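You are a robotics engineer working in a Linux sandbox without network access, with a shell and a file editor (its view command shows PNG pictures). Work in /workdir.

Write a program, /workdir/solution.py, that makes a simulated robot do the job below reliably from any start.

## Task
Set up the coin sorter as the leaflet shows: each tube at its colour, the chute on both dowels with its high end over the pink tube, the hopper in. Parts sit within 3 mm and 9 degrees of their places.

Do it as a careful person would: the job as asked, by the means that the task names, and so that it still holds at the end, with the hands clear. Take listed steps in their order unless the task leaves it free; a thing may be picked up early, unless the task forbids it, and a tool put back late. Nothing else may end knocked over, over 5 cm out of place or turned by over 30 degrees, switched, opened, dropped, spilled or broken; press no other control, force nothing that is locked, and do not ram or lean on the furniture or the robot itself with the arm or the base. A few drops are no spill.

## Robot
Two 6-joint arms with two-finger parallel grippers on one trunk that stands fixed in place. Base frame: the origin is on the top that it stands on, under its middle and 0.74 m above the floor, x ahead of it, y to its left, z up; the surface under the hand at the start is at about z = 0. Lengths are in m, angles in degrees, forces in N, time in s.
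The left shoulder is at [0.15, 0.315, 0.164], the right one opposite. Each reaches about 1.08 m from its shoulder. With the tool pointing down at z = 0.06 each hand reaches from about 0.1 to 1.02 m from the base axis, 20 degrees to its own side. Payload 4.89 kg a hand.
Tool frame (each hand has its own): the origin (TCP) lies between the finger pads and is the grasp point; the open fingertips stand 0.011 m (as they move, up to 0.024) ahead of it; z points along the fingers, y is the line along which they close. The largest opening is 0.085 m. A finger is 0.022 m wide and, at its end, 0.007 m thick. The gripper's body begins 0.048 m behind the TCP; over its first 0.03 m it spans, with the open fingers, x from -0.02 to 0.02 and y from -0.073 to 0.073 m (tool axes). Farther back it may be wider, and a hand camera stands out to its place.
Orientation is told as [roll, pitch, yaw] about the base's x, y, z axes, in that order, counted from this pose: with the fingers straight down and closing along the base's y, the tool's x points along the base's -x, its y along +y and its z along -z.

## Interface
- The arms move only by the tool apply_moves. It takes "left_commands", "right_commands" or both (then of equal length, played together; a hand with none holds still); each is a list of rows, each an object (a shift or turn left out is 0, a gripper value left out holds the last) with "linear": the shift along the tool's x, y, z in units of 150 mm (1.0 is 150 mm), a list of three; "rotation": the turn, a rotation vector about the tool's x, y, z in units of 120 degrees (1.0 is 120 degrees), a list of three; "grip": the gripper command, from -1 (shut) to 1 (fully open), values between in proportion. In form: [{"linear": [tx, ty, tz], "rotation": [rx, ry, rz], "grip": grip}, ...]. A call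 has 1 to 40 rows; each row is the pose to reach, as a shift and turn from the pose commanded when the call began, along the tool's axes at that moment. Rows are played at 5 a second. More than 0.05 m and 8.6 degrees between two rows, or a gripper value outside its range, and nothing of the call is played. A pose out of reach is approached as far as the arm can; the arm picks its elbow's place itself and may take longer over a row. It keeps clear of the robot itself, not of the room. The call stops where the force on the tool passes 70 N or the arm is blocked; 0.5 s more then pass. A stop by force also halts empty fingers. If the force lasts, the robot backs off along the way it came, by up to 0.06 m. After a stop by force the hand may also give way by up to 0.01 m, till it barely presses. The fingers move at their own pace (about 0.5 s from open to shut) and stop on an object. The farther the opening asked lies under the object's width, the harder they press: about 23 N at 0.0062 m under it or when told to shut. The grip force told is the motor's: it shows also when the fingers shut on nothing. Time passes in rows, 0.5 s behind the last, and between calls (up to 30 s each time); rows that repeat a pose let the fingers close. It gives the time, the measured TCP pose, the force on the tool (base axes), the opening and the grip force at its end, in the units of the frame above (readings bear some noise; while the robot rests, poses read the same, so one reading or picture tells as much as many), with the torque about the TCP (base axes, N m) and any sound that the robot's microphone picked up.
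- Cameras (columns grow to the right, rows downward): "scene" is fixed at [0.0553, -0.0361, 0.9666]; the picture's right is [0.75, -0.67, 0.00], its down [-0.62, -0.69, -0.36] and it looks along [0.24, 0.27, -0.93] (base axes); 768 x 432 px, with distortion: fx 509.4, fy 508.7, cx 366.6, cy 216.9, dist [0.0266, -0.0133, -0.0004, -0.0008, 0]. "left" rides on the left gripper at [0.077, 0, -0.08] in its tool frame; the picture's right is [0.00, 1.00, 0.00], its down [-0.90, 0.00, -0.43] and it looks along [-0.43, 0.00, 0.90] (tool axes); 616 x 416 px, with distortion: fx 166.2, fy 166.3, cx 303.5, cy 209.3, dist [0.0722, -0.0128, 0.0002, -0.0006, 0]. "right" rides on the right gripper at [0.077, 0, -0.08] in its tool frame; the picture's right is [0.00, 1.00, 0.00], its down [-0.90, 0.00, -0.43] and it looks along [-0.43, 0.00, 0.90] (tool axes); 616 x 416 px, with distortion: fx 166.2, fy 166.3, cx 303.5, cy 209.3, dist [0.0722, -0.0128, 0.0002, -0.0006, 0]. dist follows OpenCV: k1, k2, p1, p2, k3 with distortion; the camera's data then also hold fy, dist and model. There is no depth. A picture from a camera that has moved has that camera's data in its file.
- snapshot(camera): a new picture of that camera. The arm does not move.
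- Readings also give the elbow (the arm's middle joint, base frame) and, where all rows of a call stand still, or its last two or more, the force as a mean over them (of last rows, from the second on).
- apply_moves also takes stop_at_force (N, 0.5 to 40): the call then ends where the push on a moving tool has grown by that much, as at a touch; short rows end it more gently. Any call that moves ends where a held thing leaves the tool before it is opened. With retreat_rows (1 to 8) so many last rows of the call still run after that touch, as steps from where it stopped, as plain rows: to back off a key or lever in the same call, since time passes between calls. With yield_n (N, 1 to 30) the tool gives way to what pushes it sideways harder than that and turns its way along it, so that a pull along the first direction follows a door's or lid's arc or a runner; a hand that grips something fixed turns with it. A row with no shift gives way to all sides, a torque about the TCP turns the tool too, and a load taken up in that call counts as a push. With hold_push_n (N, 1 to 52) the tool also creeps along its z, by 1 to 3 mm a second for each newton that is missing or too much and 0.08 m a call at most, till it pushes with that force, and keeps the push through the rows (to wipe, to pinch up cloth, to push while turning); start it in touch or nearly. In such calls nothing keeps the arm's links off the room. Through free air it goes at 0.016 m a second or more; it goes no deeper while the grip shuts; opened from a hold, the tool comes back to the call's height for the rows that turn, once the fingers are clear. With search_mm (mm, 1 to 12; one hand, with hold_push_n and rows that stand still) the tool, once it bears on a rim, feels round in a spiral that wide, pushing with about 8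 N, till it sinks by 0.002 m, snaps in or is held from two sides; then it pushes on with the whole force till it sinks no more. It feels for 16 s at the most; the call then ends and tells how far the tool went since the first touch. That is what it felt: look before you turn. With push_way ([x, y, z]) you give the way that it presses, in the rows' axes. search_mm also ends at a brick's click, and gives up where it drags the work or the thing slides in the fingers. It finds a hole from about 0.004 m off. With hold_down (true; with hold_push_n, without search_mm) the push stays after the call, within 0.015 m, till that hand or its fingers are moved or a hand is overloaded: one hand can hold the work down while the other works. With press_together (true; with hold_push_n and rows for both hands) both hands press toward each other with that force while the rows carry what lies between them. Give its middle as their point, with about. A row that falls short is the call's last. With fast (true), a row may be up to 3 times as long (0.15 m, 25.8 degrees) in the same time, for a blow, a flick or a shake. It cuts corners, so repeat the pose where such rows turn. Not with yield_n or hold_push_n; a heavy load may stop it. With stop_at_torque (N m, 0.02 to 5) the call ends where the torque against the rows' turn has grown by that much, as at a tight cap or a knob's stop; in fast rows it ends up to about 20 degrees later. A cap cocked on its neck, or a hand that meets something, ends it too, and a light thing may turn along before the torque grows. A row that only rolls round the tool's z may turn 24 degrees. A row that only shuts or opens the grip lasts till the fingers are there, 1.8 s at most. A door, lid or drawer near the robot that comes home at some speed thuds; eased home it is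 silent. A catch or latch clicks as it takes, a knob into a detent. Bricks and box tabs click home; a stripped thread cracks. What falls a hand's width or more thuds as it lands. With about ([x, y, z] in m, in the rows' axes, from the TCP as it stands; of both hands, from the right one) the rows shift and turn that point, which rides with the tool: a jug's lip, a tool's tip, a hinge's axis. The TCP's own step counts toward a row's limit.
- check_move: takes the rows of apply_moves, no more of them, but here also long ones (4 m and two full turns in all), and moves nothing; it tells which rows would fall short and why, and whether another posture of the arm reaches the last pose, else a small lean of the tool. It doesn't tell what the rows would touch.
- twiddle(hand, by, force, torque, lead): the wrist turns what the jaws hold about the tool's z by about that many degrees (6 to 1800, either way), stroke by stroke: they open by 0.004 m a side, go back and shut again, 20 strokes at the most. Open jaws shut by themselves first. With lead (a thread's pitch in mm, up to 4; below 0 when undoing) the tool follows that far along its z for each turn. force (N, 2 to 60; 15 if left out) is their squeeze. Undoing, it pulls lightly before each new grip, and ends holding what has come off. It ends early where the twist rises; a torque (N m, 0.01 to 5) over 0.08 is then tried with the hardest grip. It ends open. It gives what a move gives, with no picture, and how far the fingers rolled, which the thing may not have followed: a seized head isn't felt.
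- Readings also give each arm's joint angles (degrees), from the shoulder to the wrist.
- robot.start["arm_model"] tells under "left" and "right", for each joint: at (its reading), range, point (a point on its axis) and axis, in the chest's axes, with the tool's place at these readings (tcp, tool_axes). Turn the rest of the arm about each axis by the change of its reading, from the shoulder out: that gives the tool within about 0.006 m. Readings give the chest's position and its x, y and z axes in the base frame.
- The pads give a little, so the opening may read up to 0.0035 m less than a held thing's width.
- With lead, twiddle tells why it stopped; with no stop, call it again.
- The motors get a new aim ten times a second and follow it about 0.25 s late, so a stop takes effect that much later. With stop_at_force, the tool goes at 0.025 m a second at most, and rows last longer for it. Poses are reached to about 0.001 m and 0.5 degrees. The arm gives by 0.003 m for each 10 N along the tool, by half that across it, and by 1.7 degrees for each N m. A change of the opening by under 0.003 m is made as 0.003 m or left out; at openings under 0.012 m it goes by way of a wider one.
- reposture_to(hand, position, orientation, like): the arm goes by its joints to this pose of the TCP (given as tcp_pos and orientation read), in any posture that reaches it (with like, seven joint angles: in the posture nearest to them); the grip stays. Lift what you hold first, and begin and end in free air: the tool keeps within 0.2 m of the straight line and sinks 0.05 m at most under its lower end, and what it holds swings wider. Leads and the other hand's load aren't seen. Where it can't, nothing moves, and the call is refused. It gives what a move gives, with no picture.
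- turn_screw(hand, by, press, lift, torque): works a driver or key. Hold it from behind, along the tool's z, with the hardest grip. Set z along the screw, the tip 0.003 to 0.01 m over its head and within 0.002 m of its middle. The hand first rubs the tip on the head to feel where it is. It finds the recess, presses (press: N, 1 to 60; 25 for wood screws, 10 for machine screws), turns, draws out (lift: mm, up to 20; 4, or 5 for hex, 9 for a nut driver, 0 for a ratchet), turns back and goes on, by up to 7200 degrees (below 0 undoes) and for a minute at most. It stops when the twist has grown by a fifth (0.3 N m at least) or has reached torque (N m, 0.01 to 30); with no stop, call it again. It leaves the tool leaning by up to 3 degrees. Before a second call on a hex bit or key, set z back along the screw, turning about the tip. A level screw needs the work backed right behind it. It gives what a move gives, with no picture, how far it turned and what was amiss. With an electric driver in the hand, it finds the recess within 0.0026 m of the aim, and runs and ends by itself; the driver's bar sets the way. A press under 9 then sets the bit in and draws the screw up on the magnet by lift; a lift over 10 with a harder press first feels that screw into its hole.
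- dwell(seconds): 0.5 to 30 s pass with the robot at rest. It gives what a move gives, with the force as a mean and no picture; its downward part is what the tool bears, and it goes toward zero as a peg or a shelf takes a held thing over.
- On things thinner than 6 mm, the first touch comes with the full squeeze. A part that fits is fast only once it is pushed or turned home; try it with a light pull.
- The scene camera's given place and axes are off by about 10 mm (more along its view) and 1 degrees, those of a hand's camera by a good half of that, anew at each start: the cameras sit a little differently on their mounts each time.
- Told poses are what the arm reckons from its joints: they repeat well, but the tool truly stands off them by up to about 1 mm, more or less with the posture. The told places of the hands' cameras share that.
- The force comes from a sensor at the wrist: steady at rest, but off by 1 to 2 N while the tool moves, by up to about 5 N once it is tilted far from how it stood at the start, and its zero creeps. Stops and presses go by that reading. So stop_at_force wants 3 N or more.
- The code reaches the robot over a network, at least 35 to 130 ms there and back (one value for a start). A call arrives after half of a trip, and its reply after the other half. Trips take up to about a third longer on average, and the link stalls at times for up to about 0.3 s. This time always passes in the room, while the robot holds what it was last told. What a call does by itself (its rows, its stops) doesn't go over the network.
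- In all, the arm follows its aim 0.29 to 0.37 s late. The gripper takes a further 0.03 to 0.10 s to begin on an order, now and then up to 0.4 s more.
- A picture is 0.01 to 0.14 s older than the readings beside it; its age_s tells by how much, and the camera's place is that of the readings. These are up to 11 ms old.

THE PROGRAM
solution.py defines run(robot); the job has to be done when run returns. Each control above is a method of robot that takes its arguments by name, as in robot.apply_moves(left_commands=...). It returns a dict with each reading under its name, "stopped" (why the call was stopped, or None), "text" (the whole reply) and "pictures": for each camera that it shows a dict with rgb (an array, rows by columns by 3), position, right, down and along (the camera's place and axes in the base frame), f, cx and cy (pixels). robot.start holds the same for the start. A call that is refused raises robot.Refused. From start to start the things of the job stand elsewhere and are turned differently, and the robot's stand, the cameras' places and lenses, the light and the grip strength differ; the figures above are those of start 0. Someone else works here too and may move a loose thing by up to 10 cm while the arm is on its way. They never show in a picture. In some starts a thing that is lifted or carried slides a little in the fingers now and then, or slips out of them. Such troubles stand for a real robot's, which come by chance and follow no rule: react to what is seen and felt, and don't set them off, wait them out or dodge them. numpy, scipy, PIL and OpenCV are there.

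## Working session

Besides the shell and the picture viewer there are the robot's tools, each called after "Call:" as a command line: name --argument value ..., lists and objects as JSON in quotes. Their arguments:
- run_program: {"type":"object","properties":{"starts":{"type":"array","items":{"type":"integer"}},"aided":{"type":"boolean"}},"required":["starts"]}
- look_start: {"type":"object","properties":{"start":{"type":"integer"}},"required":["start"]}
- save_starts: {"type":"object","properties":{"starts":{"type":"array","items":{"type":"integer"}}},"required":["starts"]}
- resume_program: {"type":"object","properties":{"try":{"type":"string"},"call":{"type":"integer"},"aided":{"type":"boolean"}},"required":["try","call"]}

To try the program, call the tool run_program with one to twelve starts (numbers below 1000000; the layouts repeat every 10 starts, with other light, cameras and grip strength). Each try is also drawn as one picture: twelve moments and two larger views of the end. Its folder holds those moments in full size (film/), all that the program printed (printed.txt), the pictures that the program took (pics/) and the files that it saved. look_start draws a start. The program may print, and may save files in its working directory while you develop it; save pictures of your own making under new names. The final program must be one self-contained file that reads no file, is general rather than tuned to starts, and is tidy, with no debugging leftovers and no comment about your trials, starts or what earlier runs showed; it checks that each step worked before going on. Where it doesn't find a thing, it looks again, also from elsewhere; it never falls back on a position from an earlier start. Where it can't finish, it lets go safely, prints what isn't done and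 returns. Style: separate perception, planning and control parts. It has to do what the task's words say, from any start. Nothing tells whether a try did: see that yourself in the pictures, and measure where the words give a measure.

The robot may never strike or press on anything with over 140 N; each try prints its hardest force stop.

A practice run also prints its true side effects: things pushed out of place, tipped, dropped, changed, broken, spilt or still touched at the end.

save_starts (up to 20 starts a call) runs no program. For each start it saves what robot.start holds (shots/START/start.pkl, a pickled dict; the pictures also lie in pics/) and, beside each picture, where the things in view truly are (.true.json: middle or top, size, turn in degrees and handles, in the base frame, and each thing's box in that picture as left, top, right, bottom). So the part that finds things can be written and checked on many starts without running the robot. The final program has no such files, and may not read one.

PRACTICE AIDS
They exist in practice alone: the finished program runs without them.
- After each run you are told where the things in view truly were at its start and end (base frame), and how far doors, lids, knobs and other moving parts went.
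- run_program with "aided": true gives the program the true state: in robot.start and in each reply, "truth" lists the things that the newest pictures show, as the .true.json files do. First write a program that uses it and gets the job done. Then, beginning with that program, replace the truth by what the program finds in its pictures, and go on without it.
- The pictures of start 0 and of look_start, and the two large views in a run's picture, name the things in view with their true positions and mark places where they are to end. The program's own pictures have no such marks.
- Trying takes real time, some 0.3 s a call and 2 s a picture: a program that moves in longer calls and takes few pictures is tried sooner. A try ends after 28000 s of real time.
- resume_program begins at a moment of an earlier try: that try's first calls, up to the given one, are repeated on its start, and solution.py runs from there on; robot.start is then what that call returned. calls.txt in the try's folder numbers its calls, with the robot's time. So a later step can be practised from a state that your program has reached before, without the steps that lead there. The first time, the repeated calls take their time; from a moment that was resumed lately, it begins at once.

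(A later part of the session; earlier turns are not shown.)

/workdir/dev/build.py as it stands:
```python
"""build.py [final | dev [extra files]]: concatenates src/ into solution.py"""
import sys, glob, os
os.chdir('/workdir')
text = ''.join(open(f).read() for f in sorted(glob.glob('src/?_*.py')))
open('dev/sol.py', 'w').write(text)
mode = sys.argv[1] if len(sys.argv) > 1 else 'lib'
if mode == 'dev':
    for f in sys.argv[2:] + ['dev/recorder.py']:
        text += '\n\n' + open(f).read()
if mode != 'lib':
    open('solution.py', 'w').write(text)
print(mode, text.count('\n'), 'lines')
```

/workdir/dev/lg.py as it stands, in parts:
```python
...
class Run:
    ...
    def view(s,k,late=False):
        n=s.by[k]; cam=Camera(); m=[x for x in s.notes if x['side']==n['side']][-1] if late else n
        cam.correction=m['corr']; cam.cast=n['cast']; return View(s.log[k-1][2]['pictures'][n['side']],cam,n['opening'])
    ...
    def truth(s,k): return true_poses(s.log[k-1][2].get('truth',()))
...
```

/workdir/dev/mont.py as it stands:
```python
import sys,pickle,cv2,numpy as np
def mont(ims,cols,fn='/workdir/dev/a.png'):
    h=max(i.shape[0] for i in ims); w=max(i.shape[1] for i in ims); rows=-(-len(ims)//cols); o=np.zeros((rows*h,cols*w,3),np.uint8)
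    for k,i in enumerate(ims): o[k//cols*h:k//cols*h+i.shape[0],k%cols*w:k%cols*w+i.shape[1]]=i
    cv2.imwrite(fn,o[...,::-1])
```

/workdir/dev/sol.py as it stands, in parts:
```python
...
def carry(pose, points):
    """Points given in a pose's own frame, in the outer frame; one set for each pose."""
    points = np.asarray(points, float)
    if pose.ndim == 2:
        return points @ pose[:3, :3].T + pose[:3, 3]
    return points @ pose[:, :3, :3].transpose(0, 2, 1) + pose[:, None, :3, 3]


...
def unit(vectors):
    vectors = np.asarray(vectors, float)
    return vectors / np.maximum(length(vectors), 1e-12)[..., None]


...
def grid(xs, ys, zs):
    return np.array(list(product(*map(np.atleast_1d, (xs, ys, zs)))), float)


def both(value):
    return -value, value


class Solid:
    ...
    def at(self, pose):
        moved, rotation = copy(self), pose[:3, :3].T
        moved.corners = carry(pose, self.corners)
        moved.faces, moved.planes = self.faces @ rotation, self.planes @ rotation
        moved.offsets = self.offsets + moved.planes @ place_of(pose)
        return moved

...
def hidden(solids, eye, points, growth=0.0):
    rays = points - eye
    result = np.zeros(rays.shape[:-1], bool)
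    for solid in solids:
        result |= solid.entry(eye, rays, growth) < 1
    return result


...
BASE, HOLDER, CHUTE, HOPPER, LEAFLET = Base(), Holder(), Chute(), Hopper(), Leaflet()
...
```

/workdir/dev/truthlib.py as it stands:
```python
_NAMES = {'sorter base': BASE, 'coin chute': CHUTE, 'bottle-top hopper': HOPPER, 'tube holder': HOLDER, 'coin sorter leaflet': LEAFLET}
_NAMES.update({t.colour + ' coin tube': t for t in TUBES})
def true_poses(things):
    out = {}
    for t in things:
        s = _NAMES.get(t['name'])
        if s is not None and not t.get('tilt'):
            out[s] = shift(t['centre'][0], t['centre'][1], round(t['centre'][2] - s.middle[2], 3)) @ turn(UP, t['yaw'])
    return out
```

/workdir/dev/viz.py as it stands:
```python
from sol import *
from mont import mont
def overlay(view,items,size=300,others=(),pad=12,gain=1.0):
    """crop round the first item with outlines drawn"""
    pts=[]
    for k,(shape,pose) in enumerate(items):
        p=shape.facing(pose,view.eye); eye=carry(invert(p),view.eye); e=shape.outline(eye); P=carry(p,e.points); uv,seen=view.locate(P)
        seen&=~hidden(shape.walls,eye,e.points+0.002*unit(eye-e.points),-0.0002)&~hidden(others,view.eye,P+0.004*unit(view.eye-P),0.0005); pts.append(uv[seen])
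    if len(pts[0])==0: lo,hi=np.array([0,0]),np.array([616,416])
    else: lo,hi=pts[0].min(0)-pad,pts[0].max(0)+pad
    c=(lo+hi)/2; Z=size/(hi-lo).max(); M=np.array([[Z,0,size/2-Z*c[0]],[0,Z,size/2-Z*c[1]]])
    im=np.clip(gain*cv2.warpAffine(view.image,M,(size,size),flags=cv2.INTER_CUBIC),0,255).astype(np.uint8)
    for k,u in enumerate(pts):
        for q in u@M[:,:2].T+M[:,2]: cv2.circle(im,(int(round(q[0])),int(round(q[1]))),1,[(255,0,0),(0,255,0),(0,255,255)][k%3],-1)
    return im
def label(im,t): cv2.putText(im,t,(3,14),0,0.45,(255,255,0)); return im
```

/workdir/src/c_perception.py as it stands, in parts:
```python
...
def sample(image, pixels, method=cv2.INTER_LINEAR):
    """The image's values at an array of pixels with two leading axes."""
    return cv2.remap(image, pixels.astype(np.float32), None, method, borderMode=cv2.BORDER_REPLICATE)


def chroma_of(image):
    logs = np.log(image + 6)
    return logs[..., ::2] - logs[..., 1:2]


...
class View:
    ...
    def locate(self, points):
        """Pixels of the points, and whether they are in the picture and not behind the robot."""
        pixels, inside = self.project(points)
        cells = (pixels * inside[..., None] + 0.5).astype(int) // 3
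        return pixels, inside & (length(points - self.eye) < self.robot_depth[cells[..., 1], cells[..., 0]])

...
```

```bash
cd /workdir; cat src/f_job.py
```

```text
# ======================================================================================
# The job
# ======================================================================================

class Scout:
    """Moves a hand's camera about to find the things and to check on them."""

    def __init__(self, rig, tracker):
        self.rig, self.tracker, self.scene = rig, tracker, tracker.scene

    def survey(self):
        """Finds the things, and calibrates each camera that can get to the base."""
        views, turns = [], 0
        for _ in range(4):
            self.rig.use(self.rig.idle.arm)
            overview = self.rig.tour(overviews(self.rig.hand.side), SURVEY_HEIGHT)
            views += overview
            if overview and (self.tracker.find(BASE, overview) or BASE in self.scene.poses):
                self.tracker.find(LEAFLET, views)
                views += self.calibrate()
                turns += 1
            if turns == 2:
                break
        views = [view for view in views if view.camera.is_calibrated]
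        if not views:
            raise Trouble("no camera gets a steady view of the base")
        for shape in (LEAFLET, HOLDER, CHUTE, HOPPER, *TUBES[::-1]):
            self.tracker.find(shape, views)
        self.scene.clutter = find_clutter(views, self.scene.solids())
        self.scene.spots = find_bare_spots(views, self.scene.solids())
        for part in set(SEATS) - set(self.scene.poses):
            self.scene.lose(part, self.scene.middle(BASE) - 0.15 * AHEAD)

    def calibrate(self):
        """Learns how the working hand's camera sits; gives views of the base and of what is round it."""
        for _ in range(3):
            views = self.rig.tour(calibration_poses(self.scene.poses[BASE]))
            if len(views) < 3:
                break
            if self.tracker.calibrate(views):
                return views[::2] + self.rig.tour(surroundings(self.scene.middle(BASE)))
            views = self.rig.tour([viewpoints(self.scene.middle(BASE), (0.24, SURVEY_HEIGHT))])
            if views:
                self.tracker.confirm(BASE, views)
        return []

    def hunt(self, shape):
        """Looks for a thing from more and more places, the nearest first, with either hand."""
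        screens = list(self.scene.clutter)
        for stops in lookouts(self.scene.lost[shape]):
            views = []
            for stop in stops:
                arm = next((arm for arm in self.rig.arms if any(self.rig.planner.is_roomy(arm, goal) for goal in stop)), None)
                self.rig.use(arm or self.rig.hand.arm)
                for view in self.rig.tour([stop], SURVEY_HEIGHT):
                    views = views[-2:] + [view]
                    self.tracker.watch(view, shape)
                    if len(views) > 1 and self.tracker.find(shape, views, WORK_AREA, True, Tracker.PROMISING, screens):
                        place = self.scene.middle(shape)
                        if self.inspect(shape):
                            return
                        screens.append(Solid.box(*(np.add(x, both(0.02)) for x in place)))
        raise Hopeless(f"the {shape.name} is not to be seen")

    def inspect(self, shape):
        """Makes out from close by how a thing that was found rests; tells whether it is really there."""
        place = self.scene.middle(shape)
        views = self.rig.tour_with_any(side_views(self.scene.poses[BASE]) if shape is BASE else glances(place))
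        for view in views:
            self.tracker.watch(view, shape)
        if not views or not self.tracker.find(shape, views, around(place, 0.05), fallen=True):
            self.scene.lose(shape, place)
        elif shape in SEATS and length(place_of(self.scene.poses[shape] - self.scene.seat(shape))) < 0.02:
            if self.tracker.confirm(SEATS[shape].bearer, views) and self.tracker.sits(shape, views):
                self.scene.settle(shape)
        return shape not in self.scene.lost

    def review(self, parts):
        """Checks from the side and from above that parts still sit right, and from closer by where in doubt."""
        stops = side_views(self.scene.poses[BASE])
        if HOPPER in parts:
            stops += [viewpoints(self.scene.middle(HOPPER), (0.27, 0.32), aside=0.06)]
        views = self.rig.tour_with_any(stops)
        if not views or not self.tracker.confirm(BASE, views):
            raise Missing(BASE, "the base is not where it was", self.scene.middle(BASE))
        for part in parts:
            place = self.scene.middle(part)
            if not self.tracker.sits(part, views) and not self.tracker.sits(part, self.rig.tour_with_any(glances(place))):
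                raise Missing(part, f"the {part.name} does not sit right", place)

    def check_load(self):
        hand = self.rig.hand
        view = self.rig.look()
        if hand.load:
            hand.load = self.tracker.held(hand.load, view)
        return view

    def observe(self, shape):
        """Looks at a thing from where the hand is; gives the motion from where it was believed to be."""
        before, view, load = self.scene.poses[shape], self.check_load(), self.rig.hand.load
        if not self.tracker.confirm(shape, [view]):
            missing = BASE if shape in self.scene.seated else shape
            raise Missing(missing, f"the {shape.name} is not where it was", self.scene.middle(missing))
        self.tracker.watch(view, shape, load and load.shape)
        return shape.movement(before, self.scene.poses[shape])


class Job:
    """Takes each part to its seat in the leaflet's order, and mends what goes wrong on the way."""

    ROUNDS_PER_PART = 14

    def __init__(self, robot):
        self.scene = Scene()
        self.tracker = Tracker(self.scene)
        self.rig = Rig(robot, self.scene)
        self.planner, self.scout = self.rig.planner, Scout(self.rig, self.tracker)
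        self.rounds = Counter()
        self.is_surveyed = self.is_checked = False

    @property
    def hand(self):
        return self.rig.hand

    def tool_for(self, pose, height=0.0):
        """The tool pose that has the held part at a height over a pose."""
        return raised(pose @ invert(self.hand.load.pose), height)

    def approach(self, part, may_seat):
        """Brings a hand over the part for the best transfer that the robot can follow through."""
        transfers = (transfer for transfer in self.planner.moves(part, self.rig.arms) if may_seat or not transfer.to_seat)
        for transfer in transfers:
            _, arm, load, pick, place, _ = transfer
            lifted, opening = raised(pick, HOVER), opening_for(load.width)
            carrying = next(self.planner.routes(arm, lifted, raised(place, HOVER), load.width, load), None)
            if carrying is None:
                continue
            self.rig.use(arm)
            self.hand.set_opening(min(opening, self.hand.opening))
            over = self.planner.over(part, self.scene.poses[part], pick)
            way = self.rig.way_to(over, np.array([pick, lifted]), np.concatenate([carrying, [place]]))
            if way is not None:
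                self.hand.follow(way)
                self.hand.set_opening(opening)
                return transfer
        raise Missing(part, f"no hand can bring the {part.name} to its place", self.scene.middle(part))

    def pick(self, part, may_seat):
        """Takes the part up; gives the transfer that its grasp was chosen for."""
        for _ in range(4):
            transfer = self.approach(part, may_seat)
            self.planner.setbacks.append(transfer.pick)
            pick = self.scout.observe(part) @ transfer.pick
            distance, angle = gap(pick, transfer.pick)
            if distance < 0.006 and angle < 8 and self.planner.can_descend(self.hand.arm, transfer.load, pick):
                break
            self.planner.setbacks.pop()
        else:
            raise Missing(part, f"the {part.name} does not stay where it is", self.scene.middle(part))
        self.hand.go(raised(pick, HOVER - 0.01))
        if self.hand.feel(pick, 5, 0.004):
            raise Missing(part, f"the fingers met something on their way to the {part.name}", place_of(pick))
        pick = self.scout.observe(part) @ pick
        distance, angle = gap(pick, self.hand.pose)
        if distance > 0.007 or angle > 10:
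            raise Trouble(f"the {part.name} is not between the fingers")
        if distance > 0.0012:
            self.hand.go(pick)
        self.hand.grip(transfer.load, pick @ transfer.load.pose)
        self.planner.setbacks.pop()
        self.hand.go(raised(self.hand.aim, HOVER), 0.01)
        self.scout.check_load()
        return transfer

    def let_go(self):
        self.scene.put(self.hand.load.shape, self.hand.pose @ self.hand.load.pose)
        self.hand.release()
        self.hand.go(raised(self.hand.aim, HOVER), 0.012)

    def set_down(self, pose):
        """Stands or lays the held part on the table."""
        part = self.hand.load.shape
        self.rig.travel(self.tool_for(pose, HOVER))
        self.scout.check_load()
        self.hand.go(self.tool_for(pose, 0.012), 0.012)
        self.hand.feel(self.tool_for(pose, -0.008), 3.5, 0.001)
        self.let_go()
        self.scene.put(part, pose)
        self.scout.observe(part)

    def insert(self, pose):
        """Lines the held part up with its seat by sight and lowers it in by touch."""
        part = self.hand.load.shape
        bearer, _, depth, aside = SEATS[part]
        on_bearer = invert(self.scene.poses[bearer]) @ pose

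        def tool_at(height, side=0.0):
            return self.tool_for(self.scene.poses[bearer] @ shift(abs(side) / 3, side) @ on_bearer, height)

        def is_down():
            return self.hand.pose[2, 3] < tool_at(0.0035)[2, 3]

        def line_up():
            for _ in range(3):
                stands = sorted((tool_at(HOVER, side) for side in both(aside)), key=lambda tool: tool[0, 3])
                if not self.rig.reach(stands):
                    raise Trouble(f"there is no way to bring the {part.name} over its seat")
                if gap(self.scout.observe(bearer) @ self.hand.pose, self.hand.pose)[0] < 0.008:
                    break
            self.rig.travel(tool_at(HOVER))
            self.hand.go(tool_at(depth + 0.008), 0.012)
            if aside:
                self.scout.check_load()
            else:
                self.scout.observe(bearer)
            self.hand.go(tool_at(depth + 0.004))

        def lower():
            for force in (4, 8):
                if not self.hand.feel(tool_at(-0.009), force):
                    return False
                if is_down():
                    return True
            self.hand.search(0.004, 8)
            return is_down()

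        for _ in range(3):
            line_up()
            if lower():
                break
            self.hand.go(raised(self.hand.aim, HOVER - depth), 0.008)
            self.scout.check_load()
        else:
            raise Trouble(f"the {part.name} does not go in")
        self.let_go()
        self.scene.settle(part)
        if not self.tracker.sits(part, [self.rig.look()]):
            self.scout.review([part])

    def put_away(self):
        """Frees the hand of its load: on bare table, or else gently on whatever is under it."""
        for pose in islice(self.planner.resting_places(self.hand.arm, self.hand.load, self.hand.pose), 10):
            if self.rig.way_to(self.tool_for(pose, HOVER), self.tool_for(pose)[None]) is not None:
                return self.set_down(pose)
        part = self.hand.load.shape
        for _ in range(4):
            if self.hand.feel(raised(self.hand.aim, -0.07), 3.5):
                break
        self.let_go()
        self.scene.lose(part, place_of(self.hand.pose))

    def back_off(self):
        """After trouble: lets things come to rest, draws the hand up and empties it."""
        self.hand.rest(1.5)
        if self.hand.pose[2, 3] < 0.25:
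            self.hand.go(raised(self.hand.aim, 0.04), 0.01)
        if self.hand.load:
            self.put_away()

    def work_on(self, part):
        """One round of work toward seating the part; with no part left, the last check."""
        if not self.is_surveyed:
            self.scout.survey()
            self.is_surveyed = True
        for shape in (BASE, *SEATS):
            if shape in self.scene.lost:
                self.scout.hunt(shape)
        if part is None:
            self.scout.review([CHUTE, HOPPER])
            self.is_checked = True
        elif part not in self.scene.seated:
            covers_tubes = part is CHUTE and self.scene.touches(CHUTE, BASE)
            if part is CHUTE and not covers_tubes:
                self.scout.review(TUBES)
            transfer = self.pick(part, may_seat=not covers_tubes)
            (self.insert if transfer.to_seat else self.set_down)(transfer.place @ transfer.load.pose)

    def unfinished(self):
        return [part for part in SEATS if part not in self.scene.seated]

    def next_part(self):
        """The tubes come first; a troublesome one waits for the others, which may be in its way."""
        return min(self.unfinished(), key=lambda part: self.rounds[part] // 4 if part in TUBES else np.inf, default=None)

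    def assemble(self):
        troubled = False
        while not self.is_checked:
            part = self.next_part()
            self.rounds[part] += 1
            if self.rounds[part] > self.ROUNDS_PER_PART:
                raise Hopeless("too many attempts have failed")
            try:
                if troubled:
                    self.back_off()
                troubled = False
                self.work_on(part)
            except Trouble as trouble:
                print(f"Trouble: {trouble}.")
                troubled = True
                if isinstance(trouble, Missing):
                    self.scene.lose(trouble.shape, trouble.place)

    def finish(self):
        """Leaves the hands empty and clear, and tells how far the job got."""
        for action in ([] if self.is_checked else [self.back_off]) + [self.rig.park]:
            try:
                action()
            except Trouble as trouble:
                print(f"Trouble: {trouble}.")
        if self.is_checked:
            print("The coin sorter is set up.")
        else:
            print("Not done: " + (", ".join(part.name for part in self.unfinished()) or "the last check") + ".")


def run(robot):
    job = Job(robot)
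    try:
        job.assemble()
    except Hopeless as reason:
        print(f"Giving up: {reason}.")
    finally:
        job.finish()
```

```bash
cd /workdir; ./dev/seg 020_start48 330 440 | cut -c1-220; cat runs/020_start48/printed.txt | tail -20; ls runs/020_start48
```

```text
   [333] confirm chute True c0.56 s0.61 m0.51 err -0.9 -0.4 1.1 yaw 0.60
   [335] t623 left {'stop_at_force': 5} [0.3274, 0.4339, 0.042] F [-0.3, -0.3, -1.0] w 0.0544  []
   [336] confirm chute True c0.62 s0.39 m0.43 err -1.0 0.2 1.1 yaw 0.67
   [340] held chute c0.62 s0.50 m0.49 err -0.8 0.1 0.1 yaw -0.22 tilt 0.8/1 slid [-0.1  0.  -0.4]
   [344] held chute c0.52 s0.22 m0.27 err 0.8 -0.9 0.6 yaw -0.02 tilt 0.2/1 slid [ 0.  0. -0.]
   [344] confirm base True c0.74 s0.57 m0.65 err -0.6 2.0 1.1 yaw -0.57
   [348] held chute c0.55 s0.25 m0.30 err 0.6 -0.2 0.2 yaw 0.46 tilt 0.2/1 slid [ 0.  0. -0.]
   [350] t648 left {'stop_at_force': 4} [0.2917, 0.203, 0.1442] F [-0.5, -0.1, 0.0] w 0.0432 stopped in row 6 (left hand): the force on the tool changed  []
   [351] t651 left {'stop_at_force': 8} [0.2918, 0.2024, 0.1263] F [-1.5, -1.6, 0.5] w 0.0432 stopped in row 15 (left hand): the force on the tool changed []
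   let go chute over seat -0.2
   [354] sits chute False c0.49 s0.31 m0.30 err 0.0 0.6 1.2 yaw 0.42
   [361] find base 2 False c0.43 s0.33 m0.27 err 0.2 1.3 0.6 yaw -0.26  1.8s
   [361] confirm base True c0.48 s0.48 m0.37 err -0.1 1.3 1.0 yaw -0.19
   [361] sits chute True c0.49 s0.53 m0.41 err -0.1 0.6 1.0 yaw 0.48
hopper
   approach hopper left cost 0.1 tilt 0/0 seat 5s
   [365] find hopper 1 False c0.54 s0.50 m0.43 err 0.8 1.3 -0.4  0.4s
   [365] confirm hopper True c0.55 s0.47 m0.42 err 0.6 1.0 0.1
   [367] t677 left {'stop_at_force': 5} [0.2944, -0.0574, 0.0513] F [-0.4, -0.8, -0.5] w 0.07  []
   [368] find hopper 1 False c0.72 s0.10 m0.29 err 56.1 75.4 -4.1 tilt 72.3/0  0.4s
   [368] confirm hopper False c0.42 s0.48 m0.33 err 0.5 0.9 0.1
Trouble: the hopper is not where it was.
hopper
     askew c0.69 s0.08 m0.27 err 87.8 -261.7 185.9 tilt 52.6/0
   [377] find hopper 2 True c0.57 s0.50 m0.46 err -0.1 1.2 -0.4  1.6s
     askew none
   [387] find hopper 3 True c0.60 s0.54 m0.51 err 0.4 0.8 0.4 -> err 0.4 0.9 0.4 1.8s
   approach hopper left cost 0.3 tilt 0/0 seat 7s
   [392] find hopper 1 False c0.51 s0.48 m0.40 err 0.4 1.4 -0.4  0.3s
   [392] confirm hopper True c0.55 s0.43 m0.40 err 0.3 0.6 0.6
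   [394] t728 left {'stop_at_force': 5} [0.2939, -0.0577, 0.0512] F [-0.8, -0.3, -0.7] w 0.07  []
   [395] find hopper 1 False c0.75 s0.07 m0.28 err 2.3 86.1 -4.1 tilt 72.3/0  0.3s
   [395] confirm hopper True c0.42 s0.56 m0.36 err 0.2 0.2 0.7
   [399] held hopper c0.54 s0.38 m0.37 err 1.1 0.5 0.5 slid [-0.8  0.8  0.4]
   [403] held hopper c0.64 s0.32 m0.40 err -0.1 0.4 1.2 tilt 0.2/1 slid [ 0. -0.  0.]
   [403] find chute 1 False c0.67 s0.13 m0.29 err -109.2 -23.8 -107.0 yaw 158.22 tilt 90.0/0  1.1s
   [403] confirm chute False c0.55 s0.30 m0.33 err 0.1 0.2 1.0 yaw 0.74
Trouble: the chute is not where it was.
   [408] held hopper c0.50 s0.37 m0.33 err 0.3 0.2 0.3 tilt 14.5/14 at [0.515, 0.31, 0.093] slid [-1.4 -0.8 14.4]
   [410] t755 left {'stop_at_force': 3.5} [0.5167, 0.3099, 0.0538] F [-1.3, 0.0, 0.2] w 0.0528 stopped in row 12 (left hand): the force on the tool changed []
   let go hopper over seat -162.5
   [413] find hopper 1 True c0.58 s0.48 m0.45 err -0.3 0.9 -0.6  0.4s
   [413] confirm hopper True c0.58 s0.48 m0.45 err -0.3 0.9 -0.6
hopper
   [420] find base 2 True c0.67 s0.12 m0.29 err 312.6 -242.0 -0.0 yaw -136.37  1.7s
   [423] find base 1 False c0.27 s0.07 m0.10 err 380.5 -191.7 0.0 yaw 60.06  0.6s
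   [426] find base 3 True c0.48 s0.26 m0.27 err -0.1 1.4 0.5 yaw -0.34  2.9s
   [432] find base 2 False c0.43 s0.33 m0.27 err -0.0 1.3 0.6 yaw -0.28  1.7s
   [435] find base 3 True c0.62 s0.30 m0.37 err -0.2 1.4 0.3 yaw -0.31  3.2s
Giving up: the base is not to be seen.
Trouble: the left hand has no free way.
Not done: hopper.
calls 514 pics 143 real 950 cpu 129
calls.txt
film
film.png
log.pkl
pics
printed.txt
solution.py
trace.txt
```

```bash
cd /workdir; cat dev/lg.py dev/recorder.py dev/debug.py dev/drop.py dev/mk; cat dev/t18.py
```

```text
from sol import *
import pickle,glob,sys
from viz import *
exec(open('/workdir/dev/truthlib.py').read())
SH={s.name:s for s in [BASE,HOLDER,CHUTE,HOPPER,LEAFLET]+TUBES}
class Run:
    def __init__(s,name):
        s.dir=sorted(glob.glob('/workdir/runs/%s*'%name))[0]; s.start,s.log,s.notes=pickle.load(open(s.dir+'/log.pkl','rb')); s.by={n['i']+1:n for n in s.notes}
    def view(s,k,late=False):
        n=s.by[k]; cam=Camera(); m=[x for x in s.notes if x['side']==n['side']][-1] if late else n
        cam.correction=m['corr']; cam.cast=n['cast']; return View(s.log[k-1][2]['pictures'][n['side']],cam,n['opening'])
    def poses(s,k):
        "beliefs after picture k"
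        later=[j for j in s.by if j>k]; return {SH[a]:b for a,b in s.by[later[0] if later else k]['poses'].items()}
    def before(s,k): return {SH[a]:b for a,b in s.by[k]['poses'].items()}
    def raw(s,k): return {_NAMES[t['name']]:t for t in s.log[k-1][2].get('truth',()) if t['name'] in _NAMES}
    def truth(s,k): return true_poses(s.log[k-1][2].get('truth',()))
    def pic(s,k): return label(np.ascontiguousarray(s.log[k-1][2]['pictures'][s.by[k]['side']]['rgb']).copy(),str(k))
if __name__=='__main__':
    r=Run(sys.argv[1]); mont([r.pic(int(k)) for k in sys.argv[2:]],3 if len(sys.argv)>6 else 2)
import pickle as _pickle, time as _time, traceback as _tb
class _Recorder:
    def __init__(s, robot):
        s.robot = robot; s.start = robot.start; s.Refused = robot.Refused; s.log = []; s.n = 0; s.t0 = _time.time(); s.truth = {}
    def __getattr__(s, name):
        def call(**kw):
            if len(s.log) > globals().get('_LIMIT', 800) and _time.time() - s.t0 > 900: raise SystemExit('call limit')
            try: r = getattr(s.robot, name)(**kw)
            except s.Refused as e:
                s.log.append((name, kw, ('refused', str(e)))); print('   REFUSED', name, str(e)[:200]); raise
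            s.log.append((name, kw, r))
            if name == 'apply_moves':
                side = 'left' if 'left_commands' in kw else 'right'
                heard = [l for l in r['text'].split('\n') if 'heard' in l or 'short' in l]
                opts = {k: v for k, v in kw.items() if 'commands' not in k and k != 'push_way'}
                if opts or r['stopped'] or heard:
                    print('   [%d] t%.0f' % (len(s.log), r['time_s']), side, opts, r[side + '_tcp_pos'], 'F', r[side + '_contact_force'], 'w', r[side + '_gripper_width'], (r['stopped'] or '')[:60], [h[:120] for h in heard])
            if name == 'check_move' and 'fall short' in r['text']: print('   [%d] check:' % len(s.log), r['text'][:160].replace('\n', ' '))
            return r
        return call
_run = run; _SHOWN = globals().get("_SHOWN", 3)
def run(robot):
    rec = _Recorder(robot); t = _time.time(); c = _time.process_time()
    import contextlib, io
    out = io.StringIO()
    try:
        with contextlib.redirect_stdout(out): _run(rec)
    except BaseException: out.write(_tb.format_exc()); print(_tb.format_exc()[-600:])
    finally:
        open('trace.txt', 'w').write(out.getvalue())
        print('\n'.join([l[:150] for l in out.getvalue().split('\n') if l and not l.startswith((' ', 'route'))][-_SHOWN:]))
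        _pickle.dump((rec.start, rec.log, globals().get('_notes')), open('log.pkl', 'wb'))
        print('calls', len(rec.log), 'pics', sum(l[0] == 'snapshot' for l in rec.log), 'real %.0f cpu %.0f' % (_time.time() - t, _time.process_time() - c))
_T = {}; _RAW = {}
def _err(shape, pose):
    t = _RAW.get(shape)
    if t is None: return 'no truth'
    e = (carry(pose, shape.middle) - t['centre']) * 1000
    s = 'err %.1f %.1f %.1f' % tuple(e)
    if not shape.is_round: s += ' yaw %.2f' % wrap(bearing(pose[:, 0]) - t['yaw'])
    if t.get("tilt") or tilt_of(pose) > 1: s += " tilt %.1f/%s" % (tilt_of(pose), t.get("tilt")) + (" at %s" % t["centre"] if t.get("tilt", 0) > 10 else "")
    return s
_last = [None]
_sight = sight
def _wrap():
    import time
    f0, c0, h0, k0, s0, l0 = Tracker.find, Tracker.confirm, Tracker.held, Tracker.calibrate, search, Hand.look
    def look(self, *a, **k):
        v = l0(self, *a, **k); r = self.robot.log[-1][2]
        for t in r.get('truth', ()):
            if t['name'] in _NAMES: _RAW[_NAMES[t['name']]] = t
        _notes.append(dict(i=len(self.robot.log) - 1, side=self.side, opening=self.opening, load=self.load and (self.load.shape.name, self.load.pose),
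                           corr=self.camera.correction, cast=self.camera.cast, poses={s.name: p for s, p in _job[0].scene.poses.items()}, state=_state()))
        v.n = len(self.robot.log); return v
    def search_(*a, **k):
        r = s0(*a, **k)
        if k.get('askew'): print('     askew', desc(a[0], r))
        else: _last[0] = r
        return r
    def desc(shape, s): return 'none' if s is None else 'c%.2f s%.2f m%.2f %s' % (s.colour, s.support, merit(s), _err(shape, s.pose))
    def find(self, shape, views, *a, **k):
        t = time.time(); r = f0(self, shape, views, *a, **k)
        print('   [%d] find' % views[-1].n, shape.name, len(views), r, desc(shape, _last[0]), ('-> ' + _err(shape, self.scene.poses[shape])) if r and (_last[0] is None or self.scene.poses[shape] is not _last[0].pose) else '', '%.1fs' % (time.time() - t)); return r
    def confirm(self, shape, views, *a, **k):
        r = c0(self, shape, views, *a, **k); p = self.scene.poses[shape]
        s = _sight(shape, p, views, self.others(shape), STANDING / 100)
        print('   [%d] confirm' % views[-1].n, shape.name, r, desc(shape, s)); return r
    def held(self, load, view, *a, **k):
        r = h0(self, load, view, *a, **k); s = _sight(load.shape, view.tool @ r.pose, [view], (), STANDING / 100)
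        print('   [%d] held' % view.n, load.shape.name, desc(load.shape, s), 'slid', (step_of(r.pose @ invert(load.pose)) * [1e3, 1e3, 1e3, 1, 1, 1]).round(1)[[0, 2, 4]]); return r
    def calibrate(self, views):
        r = k0(self, views); p = self.scene.poses[BASE]
        print('   [%d] calibrate' % views[-1].n, r, (step_of(views[0].camera.correction) * [1e3, 1e3, 1e3, 1, 1, 1]).round(1), _err(BASE, p),
              np.round([fit(BASE, p, [v], STANDING / 100, self.others(BASE))[1] for v in views], 2)); return r
    Tracker.find, Tracker.confirm, Tracker.held, Tracker.calibrate, Hand.look = find, confirm, held, calibrate, look
    globals()['search'] = search_
    r0 = Tracker.sits
    def sits(self, part, views):
        r = r0(self, part, views)
        if not views: return r
        print('   [%d] sits' % views[-1].n, part.name, r, desc(part, _sight(part, self.scene.seat(part), views, self.others(part), STANDING)))
        return r
    Tracker.sits = sits
    j0, a0 = Job.__init__, Job.approach
    def init(self, robot): _job.append(self); j0(self, robot)
    def approach(self, part, *a, **k):
        t = time.time(); x = a0(self, part, *a, **k)
        print('   approach', part.name, x.arm.side, 'cost %.1f tilt %.0f/%.0f' % (x.cost, 180 - tilt_of(x.pick), 180 - tilt_of(x.place)), 'seat' if x.to_seat else 'RELAY', '%.0fs' % (time.time() - t)); return x
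    Job.__init__, Job.approach = init, approach
    w0, i0 = Job.work_on, Job.insert
    def work_on(self, part): print(part and part.name); return w0(self, part)
    Job.work_on = work_on
    g0 = Job.let_go
    def let_go(self):
        p = self.hand.load.shape
        try: print('   let go', p.name, 'over seat %.1f' % (1000 * ((self.hand.pose @ self.hand.load.pose)[2, 3] - self.scene.seat(p)[2, 3])))
        except KeyError: pass
        g0(self)
    Job.let_go = let_go
_notes = []; _job = []
_wrap()

_SH = {s.name: s for s in _NAMES.values()}
def _state():
    j = _job[0]; sc = j.scene
    return dict(seated=[s.name for s in sc.seated], lost={s.name: p for s, p in sc.lost.items()}, clutter=[c.corners for c in sc.clutter], spots=sc.spots, active=j.hand.side,
                hands={h.side: dict(aim=h.aim, pose=h.pose, offset=h.offset, opening=h.opening, cam=dict(vars(h.camera)), load=h.load and (h.load.shape.name,) + tuple(h.load[1:])) for h in (j.rig.hand, j.rig.idle)})
_run0 = run
def _resumed(job):
    try: job.assemble()
    except Hopeless as e: print('Giving up:', e)
    job.finish()
def run(robot):
    if robot.start.get('time_s', 1) == 0: return _run0(robot)
    import pickle, glob
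    name, call = open('/workdir/dev/resume.txt').read().split()
    start, log, notes = pickle.load(open(glob.glob('/workdir/runs/%s*/log.pkl' % name)[0], 'rb'))
    n = [n for n in notes if n['i'] + 1 == int(call)][0]; st = n['state']
    robot.start = start; job = Job(robot); sc = job.scene
    sc.poses = {_SH[k]: p for k, p in n['poses'].items()}; sc.seated = {_SH[k] for k in st['seated']}; sc.lost = {_SH[k]: st['lost'][k] for k in st['lost']}; job.is_surveyed = True
    sc.clutter = [Solid(c) for c in st['clutter']]; sc.spots = st['spots']
    if job.hand.side != st['active']: job.rig.hand, job.rig.idle = job.rig.idle, job.rig.hand
    for h in (job.rig.hand, job.rig.idle):
        d = st['hands'][h.side]; h.aim, h.pose, h.offset, h.opening = d['aim'], d['pose'], d['offset'], d['opening']; vars(h.camera).update(d['cam'])
        h.load = d['load'] and Load(_SH[d['load'][0]], *d['load'][1:])
    robot.log.extend([('skipped', {}, {})] * int(call))
    _resumed(job)
# practice: opens the fingers somewhere along a carry, once for each listed part
_DROP = globals().get('_DROP', ['purple tube', 'blue tube', 'green tube', 'yellow tube', 'pink tube'])
def _wrap2():
    import time
    f0 = Hand.follow; rnd = np.random.default_rng(int(time.time() * 1000) % 2 ** 31)
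    def follow(self, poses):
        if self.load and self.load.shape.name in _DROP and len(poses) > 6 and (len(poses) > 8 or rnd.random() < 0.3):
            part = self.load.shape; _DROP.remove(part.name); k = int(rnd.integers(2, min(len(poses), 38))); rows = self.rows(poses[:k + 1])
            rows[-2]['grip'] = float(2 * (self.load.width + 0.004) / FULL_OPENING - 1); self.load = None
            if 'measured one' not in self.send(rows): self.aim = self.pose
            print('DROPPED', part.name, k, len(poses), place_of(self.pose).round(3))
            raise Missing(part, 'dropped', place_of(self.pose))
        f0(self, poses)
    Hand.follow = follow
_wrap2()
#!/bin/sh
cd /workdir && python dev/build.py dev dev/truthlib.py dev/debug.py "$@" && python -c "import ast;ast.parse(open('solution.py').read())"
from lg import *
import os
for d in sorted(glob.glob('/workdir/runs/01[2-8]*')):
    if not os.path.exists(d+'/log.pkl'): continue
    try: r=Run(d.split('/')[-1])
    except Exception as e: continue
    last={}; out=[]; held=set(); kp=0
    for k in sorted(r.by):
        n=r.by[k]
        if n.get('load'): held.add(SH[n['load'][0]])
        for s,t in r.raw(k).items():
            if s in last and s not in held and not t['tilt']:
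                c=np.subtract(t['centre'],last[s][1]['centre'])
                if length(c)>0.02: out.append('%s@%d-%d(%s) d=%.0f,%.0f yaw%+.0f'%(s.name.split()[0],last[s][0],k,n['load'][0].split()[0] if n.get('load') else '-',1e3*c[0],1e3*c[1],wrap(t['yaw']-last[s][1]['yaw'])))
            last[s]=(k,t)
    print(d.split('/')[-1],' | '.join(out[:4]))
```

```bash
cd /workdir; ./dev/seg 020_start48 0 330 | cut -c1-200 | grep -v "stop_at_force" | head -120; cd dev; python build.py >/dev/null 2>&1; cd ..; python dev/build.py; cd dev; python lg.py 020_start48 354 361 368 403 426 435
```

```text
purple tube
   [12] find base 3 True c0.96 s0.53 m0.80 err -9.7 -5.0 -0.2 yaw -0.47  7.4s
   [12] find leaflet 3 False c0.80 s0.14 m0.36 err 81.2 9.3 -0.6 yaw -35.02  2.1s
   [34] calibrate False [0. 0. 0. 0. 0. 0.] err 32.3 30.0 -0.2 yaw -7.47 [0.02 0.04 0.02 0.02 0.02 0.02]
   [37] find base 1 True c0.92 s0.60 m0.83 err -10.3 -2.1 1.7 yaw -1.18  1.0s
   [37] confirm base True c0.92 s0.60 m0.83 err -10.3 -2.1 1.7 yaw -1.17
   [59] calibrate False [0. 0. 0. 0. 0. 0.] err -10.3 -2.1 1.7 yaw -1.18 [0.06 0.03 0.5  0.03 0.02 0.03]
   [62] confirm base True c0.92 s0.72 m0.94 err -9.7 -2.4 1.7 yaw -1.05
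   [84] calibrate False [0. 0. 0. 0. 0. 0.] err -9.7 -2.4 1.7 yaw -1.05 [0.09 0.03 0.53 0.04 0.05 0.02]
   [87] confirm base True c0.93 s0.74 m0.96 err -9.7 -2.2 1.8 yaw -1.05
   [99] find base 3 True c0.63 s0.37 m0.42 err -8.6 -3.5 -0.4 yaw 0.36  12.2s
   [99] find leaflet 6 False c0.69 s0.22 m0.36 err -223.0 439.3 -1.2 yaw 87.48  7.9s
   [120] calibrate False [0. 0. 0. 0. 0. 0.] err -8.6 -3.5 -0.4 yaw 0.36 [0.01 0.02 0.31 0.03 0.04 0.04]
   [123] confirm base True c0.73 s0.70 m0.72 err -8.1 -3.6 -1.7 yaw 0.34
   [144] calibrate True [ 2.3  6.5 -1.2 -0.5  0.2  0.8] err 0.1 1.1 0.9 yaw -0.31 [0.73 0.74 0.68 0.65 0.73 0.76]
   [157] find leaflet 10 True c0.77 s0.35 m0.50 err -227.1 445.4 0.4 yaw 86.95  12.6s
   [157] find holder 10 True c0.75 s0.78 m0.81 err 0.1 0.4 1.0 yaw -0.08  12.2s
   [157] find chute 10 True c0.60 s0.54 m0.50 err -1.3 -0.2 1.5 yaw 0.56  54.6s
   [157] find hopper 10 True c0.64 s0.48 m0.49 err 0.2 1.0 -0.0  9.4s
   [157] find purple tube 10 False c0.62 s0.16 m0.29 err -0.3 0.6 -3.0  7.4s
   [157] find blue tube 10 True c0.79 s0.47 m0.60 err 0.1 0.3 1.2  8.0s
   [157] find green tube 10 False c0.53 s0.32 m0.33 err -0.5 0.8 1.5  7.0s
   [157] find yellow tube 10 True c0.88 s0.44 m0.65 err 0.4 0.6 0.7  7.6s
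   [157] find pink tube 10 True c0.75 s0.38 m0.51 err 0.4 -0.2 1.3  6.8s
     askew c0.70 s0.26 m0.39 err 2.6 5.9 1.6 tilt 10.9/0
   [163] find purple tube 2 True c0.68 s0.16 m0.31 err -1.4 4.5 24.9 -> err 2.6 5.9 1.6 tilt 10.9/0 1.3s
     askew c0.63 s0.44 m0.47 err 0.3 0.5 0.4
   [173] find purple tube 3 True c0.57 s0.36 m0.37 err 0.2 0.5 -4.7 tilt 180.0/0 -> err 0.3 0.5 0.4 1.8s
     askew none
   [180] find green tube 2 True c0.67 s0.36 m0.44 err -0.7 0.5 0.1  1.6s
     askew none
   [192] find green tube 3 True c0.67 s0.15 m0.30 err -7.4 3.1 0.0 -> err -1.1 0.5 0.0 1.6s
   approach purple tube left cost 2.1 tilt 0/0 seat 8s
   [197] confirm purple tube True c0.69 s0.50 m0.55 err 0.7 0.7 0.5
   [200] confirm purple tube True c0.71 s0.44 m0.53 err 0.4 0.7 0.7
   [204] held purple tube c0.62 s0.54 m0.52 err 0.7 0.6 0.8 slid [-0. -0. -0.]
   [207] held purple tube c0.51 s0.54 m0.43 err 0.7 1.4 1.5 tilt 0.3/1 slid [ 0.6 -1.   0.1]
   [207] confirm base True c0.77 s0.76 m0.81 err 0.3 1.2 0.9 yaw -0.38
   [211] held purple tube c0.49 s0.65 m0.47 err 0.9 1.7 1.8 slid [-0. -0. -0.]
   [211] confirm base True c0.77 s0.70 m0.77 err 0.5 1.1 0.9 yaw -0.34
   let go purple tube over seat 0.5
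   [217] sits purple tube True c0.56 s0.38 m0.38 err 0.1 1.0 0.9
blue tube
   approach blue tube left cost 0.5 tilt 0/0 seat 3s
   [221] confirm blue tube True c0.70 s0.55 m0.59 err 0.0 0.7 1.2
   [224] confirm blue tube True c0.63 s0.62 m0.58 err 0.5 0.7 1.4
   [228] held blue tube c0.61 s0.65 m0.58 err 0.3 1.4 1.9 slid [ 0.8 -0.2 -0.5]
   [231] held blue tube c0.56 s0.61 m0.51 err 1.0 0.9 1.4 tilt 0.4/1 slid [0. 0. 0.]
   [231] confirm base True c0.81 s0.74 m0.84 err 0.2 1.1 1.0 yaw -0.33
   [235] held blue tube c0.55 s0.62 m0.50 err 0.8 0.7 1.5 slid [-0. -0. -0.]
   [235] confirm base True c0.81 s0.69 m0.81 err 0.2 0.9 1.0 yaw -0.32
   let go blue tube over seat 0.7
   [240] sits blue tube True c0.60 s0.41 m0.42 err 0.4 1.0 0.9
green tube
   approach green tube left cost 4.9 tilt 15/15 seat 3s
   [244] confirm green tube True c0.69 s0.37 m0.46 err -0.1 0.1 0.1
   [247] find green tube 1 False c0.68 s0.20 m0.34 err -0.2 -0.4 0.3 tilt 180.0/0  0.3s
   [247] confirm green tube True c0.59 s0.39 m0.40 err -0.2 0.1 0.4
   [251] held green tube c0.67 s0.59 m0.60 err -0.1 0.6 3.0 slid [ 1.1 -2.  -0.6]
   [254] held green tube c0.61 s0.44 m0.45 err 0.5 0.2 2.7 tilt 0.5/1 slid [0. 0. 0.]
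   [254] confirm base True c0.76 s0.69 m0.75 err 0.3 0.7 0.9 yaw -0.35
   [258] held green tube c0.56 s0.47 m0.43 err 1.0 1.0 2.6 tilt 0.2/1 slid [-0. -0. -0.]
   [258] confirm base True c0.75 s0.67 m0.73 err 0.6 0.8 1.0 yaw -0.28
   let go green tube over seat 1.6
   [263] sits green tube False c0.53 s0.14 m0.24 err 1.4 1.2 1.0
   [270] confirm base True c0.68 s0.59 m0.60 err -0.2 1.3 1.2 yaw -0.28
   [270] sits green tube True c0.64 s0.41 m0.45 err 0.1 1.1 1.2
yellow tube
   approach yellow tube left cost 0.5 tilt 0/0 seat 6s
   [275] confirm yellow tube True c0.82 s0.55 m0.69 err 0.6 0.6 0.7
   [278] confirm yellow tube True c0.77 s0.52 m0.63 err 0.8 0.6 0.9
   [282] held yellow tube c0.76 s0.72 m0.78 err 2.1 1.0 1.3 slid [ 0.6 -1.  -0.4]
   [285] held yellow tube c0.71 s0.61 m0.65 err -0.0 1.5 2.1 tilt 0.4/1 slid [ 0.  0. -0.]
   [285] confirm base True c0.72 s0.62 m0.66 err 0.1 0.7 1.0 yaw -0.34
   [289] held yellow tube c0.69 s0.62 m0.64 err 0.7 1.5 1.5 tilt 0.4/1 slid [ 0.  0. -0.]
   [289] confirm base True c0.71 s0.63 m0.66 err 0.5 1.0 1.0 yaw -0.29
   let go yellow tube over seat 1.0
   [294] sits yellow tube True c0.78 s0.44 m0.58 err 0.4 0.8 1.0
pink tube
   approach pink tube left cost 3.2 tilt 15/15 seat 3s
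   [297] confirm pink tube True c0.64 s0.49 m0.51 err 0.3 -0.1 1.3
   [300] confirm pink tube True c0.68 s0.55 m0.58 err 0.3 0.0 1.6
   [304] held pink tube c0.70 s0.57 m0.61 err 0.3 0.3 1.5 slid [-0. -0. -0.]
   [307] held pink tube c0.70 s0.45 m0.52 err -0.1 0.2 1.6 slid [ 0. -0.  0.]
   [307] confirm base True c0.70 s0.60 m0.63 err 0.2 0.9 1.0 yaw -0.35
   [311] held pink tube c0.60 s0.40 m0.42 err 0.1 0.3 1.2 slid [-0. -0. -0.]
   [311] confirm base True c0.64 s0.58 m0.56 err 0.3 1.0 0.9 yaw -0.37
   let go pink tube over seat 0.6
   [316] sits pink tube False c0.58 s0.27 m0.33 err -0.4 -0.5 0.8
   [323] confirm base True c0.61 s0.57 m0.53 err -0.1 1.5 1.0 yaw -0.28
   [323] sits pink tube True c0.63 s0.35 m0.41 err -0.3 0.2 1.0
chute
   [329] confirm base True c0.57 s0.56 m0.49 err -0.3 1.2 1.1 yaw -0.26
   [329] sits pink tube True c0.62 s0.35 m0.41 err -0.7 -0.1 1.2
   [329] sits yellow tube True c0.92 s0.50 m0.73 err -0.5 0.7 1.3
   [329] sits green tube True c0.63 s0.38 m0.43 err -0.2 1.1 1.2
   [329] sits blue tube True c0.75 s0.48 m0.58 err -0.3 1.0 1.0
   [329] sits purple tube True c0.66 s0.51 m0.54 err -0.8 1.2 1.0
   approach chute left cost 1.8 tilt 0/0 seat 3s
lib 1867 lines
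```

View /workdir/dev/a.png

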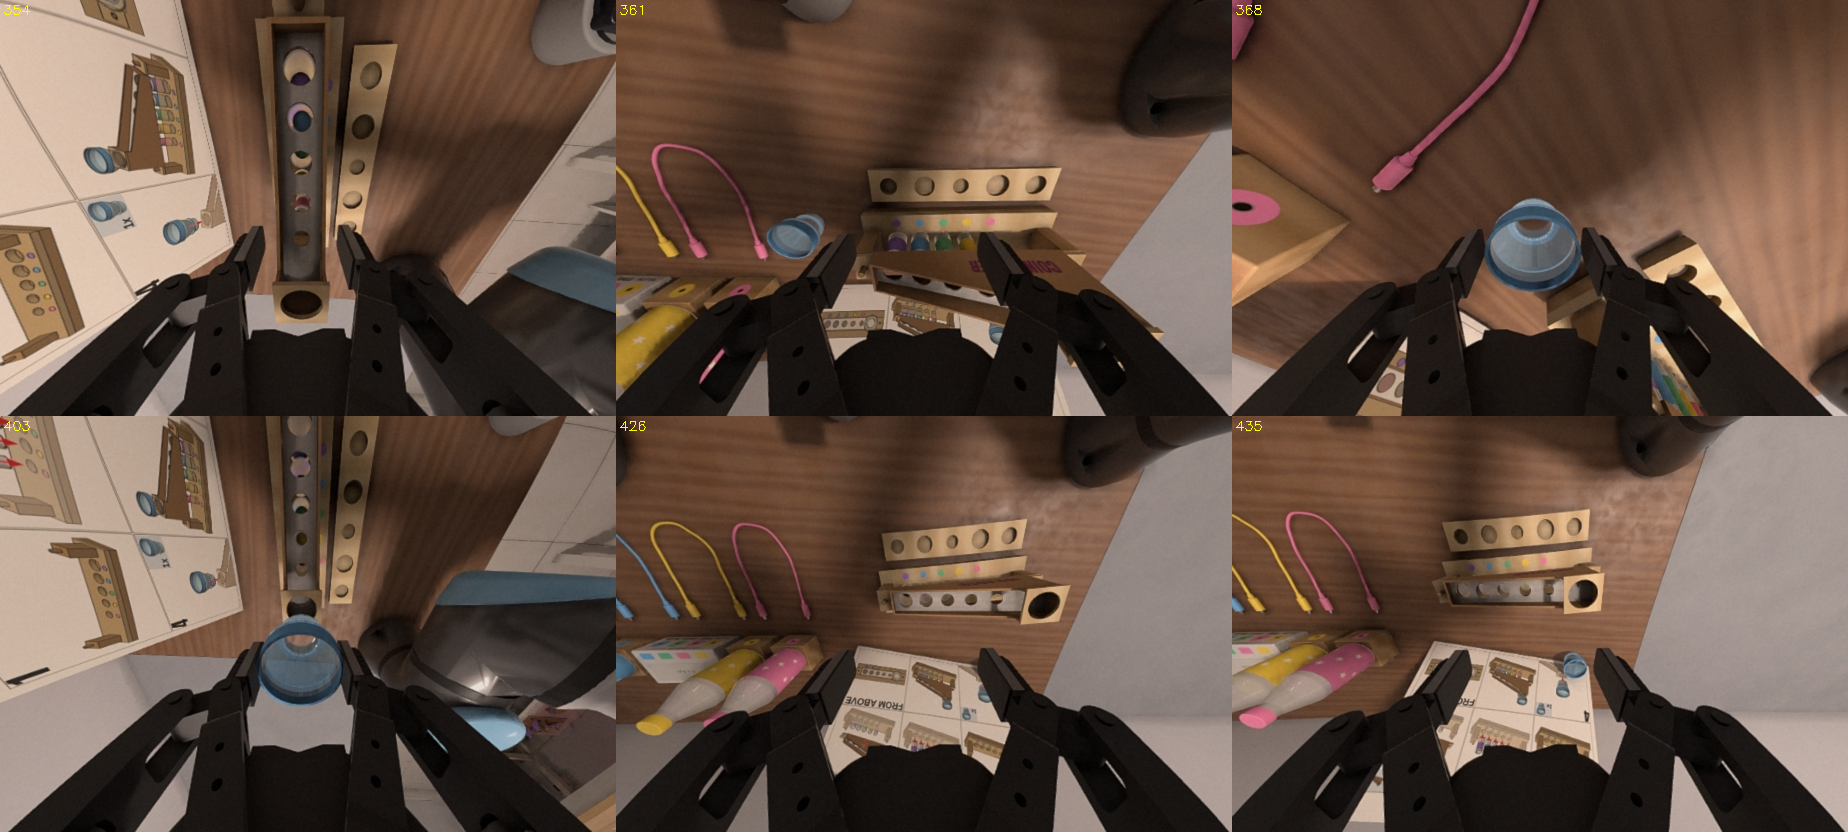

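```bash
cd /workdir/dev; cat truthlib.py; cat viz.py; cat > t24.py <<'EOF'
from lg import *
import os
# chroma of known surfaces per run and hand, from true poses
def patch_chroma(v,pts,others):
    pix,seen=v.locate(pts); seen&=~hidden(others,v.eye,pts+0.004*unit(v.eye-pts))
    if seen.sum()<2: return None
    c=sample(v.image,pix[seen][None])[0]
    return np.c_[chroma_of(c),c.mean(1)]
for d in sorted(glob.glob('/workdir/runs/0[12][089]*')):
    if not os.path.exists(d+'/log.pkl'): continue
    r=Run(d.split('/')[-1])
    for side in ('left','right'):
        ks=[k for k in sorted(r.by) if r.by[k]['side']==side and not r.by[k]['load']][:14]
        acc={}
        for k in ks:
            v=r.view(k,True); T=r.truth(k)
            for name,shape,pi in (('wood',BASE,0),('leaf',LEAFLET,0),('card',CHUTE,4),('ramp',CHUTE,2)):
                if shape not in T: continue
                o=[s.at(p) for sh,p in T.items() for s in (sh.walls if sh is shape else sh.body)]
                c=patch_chroma(v,carry(T[shape],shape.patches[pi].points),o)
                if c is not None: acc.setdefault(name,[]).append(c)
            if BASE in T:
                o=[s.at(p) for sh,p in T.items() for s in sh.body]
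                c=patch_chroma(v,carry(T[BASE],grid(np.linspace(-.14,.14,8),both(0.075),0)),o)
                if c is not None: acc.setdefault('table',[]).append(c)
        if not ks: continue
        cast=r.by[ks[-1]]['cast']
        print(d[-11:],side[0],'cast %5.2f %5.2f'%tuple(cast),' '.join('%s %5.2f %5.2f %3.0f |'%(n,*(np.median(np.vstack(acc[n]),0)-np.r_[cast,0])) for n in ('wood','table','leaf','card','ramp') if n in acc),flush=True)
EOF
python t24.py
```

```text
_NAMES = {'sorter base': BASE, 'coin chute': CHUTE, 'bottle-top hopper': HOPPER, 'tube holder': HOLDER, 'coin sorter leaflet': LEAFLET}
_NAMES.update({t.colour + ' coin tube': t for t in TUBES})
def true_poses(things):
    out = {}
    for t in things:
        s = _NAMES.get(t['name'])
        if s is not None and not t.get('tilt'):
            out[s] = shift(t['centre'][0], t['centre'][1], round(t['centre'][2] - s.middle[2], 3)) @ turn(UP, t['yaw'])
    return out
from sol import *
from mont import mont
def overlay(view,items,size=300,others=(),pad=12,gain=1.0):
    """crop round the first item with outlines drawn"""
    pts=[]
    for k,(shape,pose) in enumerate(items):
        p=shape.facing(pose,view.eye); eye=carry(invert(p),view.eye); e=shape.outline(eye); P=carry(p,e.points); uv,seen=view.locate(P)
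        seen&=~hidden(shape.walls,eye,e.points+0.002*unit(eye-e.points),-0.0002)&~hidden(others,view.eye,P+0.004*unit(view.eye-P),0.0005); pts.append(uv[seen])
    if len(pts[0])==0: lo,hi=np.array([0,0]),np.array([616,416])
    else: lo,hi=pts[0].min(0)-pad,pts[0].max(0)+pad
    c=(lo+hi)/2; Z=size/(hi-lo).max(); M=np.array([[Z,0,size/2-Z*c[0]],[0,Z,size/2-Z*c[1]]])
    im=np.clip(gain*cv2.warpAffine(view.image,M,(size,size),flags=cv2.INTER_CUBIC),0,255).astype(np.uint8)
    for k,u in enumerate(pts):
        for q in u@M[:,:2].T+M[:,2]: cv2.circle(im,(int(round(q[0])),int(round(q[1]))),1,[(255,0,0),(0,255,0),(0,255,255)][k%3],-1)
    return im
def label(im,t): cv2.putText(im,t,(3,14),0,0.45,(255,255,0)); return imTraceback (most recent call last):
  File "/workdir/dev/t24.py", line 11, in <module>
    r=Run(d.split('/')[-1])
  File "/workdir/dev/lg.py", line 8, in __init__
    s.dir=sorted(glob.glob('/workdir/runs/%s*'%name))[0]; s.start,s.log,s.notes=pickle.load(open(s.dir+'/log.pkl','rb')); s.by={n['i']+1:n for n in s.notes}
                                                                                                                                ~^^^^^
TypeError: tuple indices must be integers or slices, not str
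```

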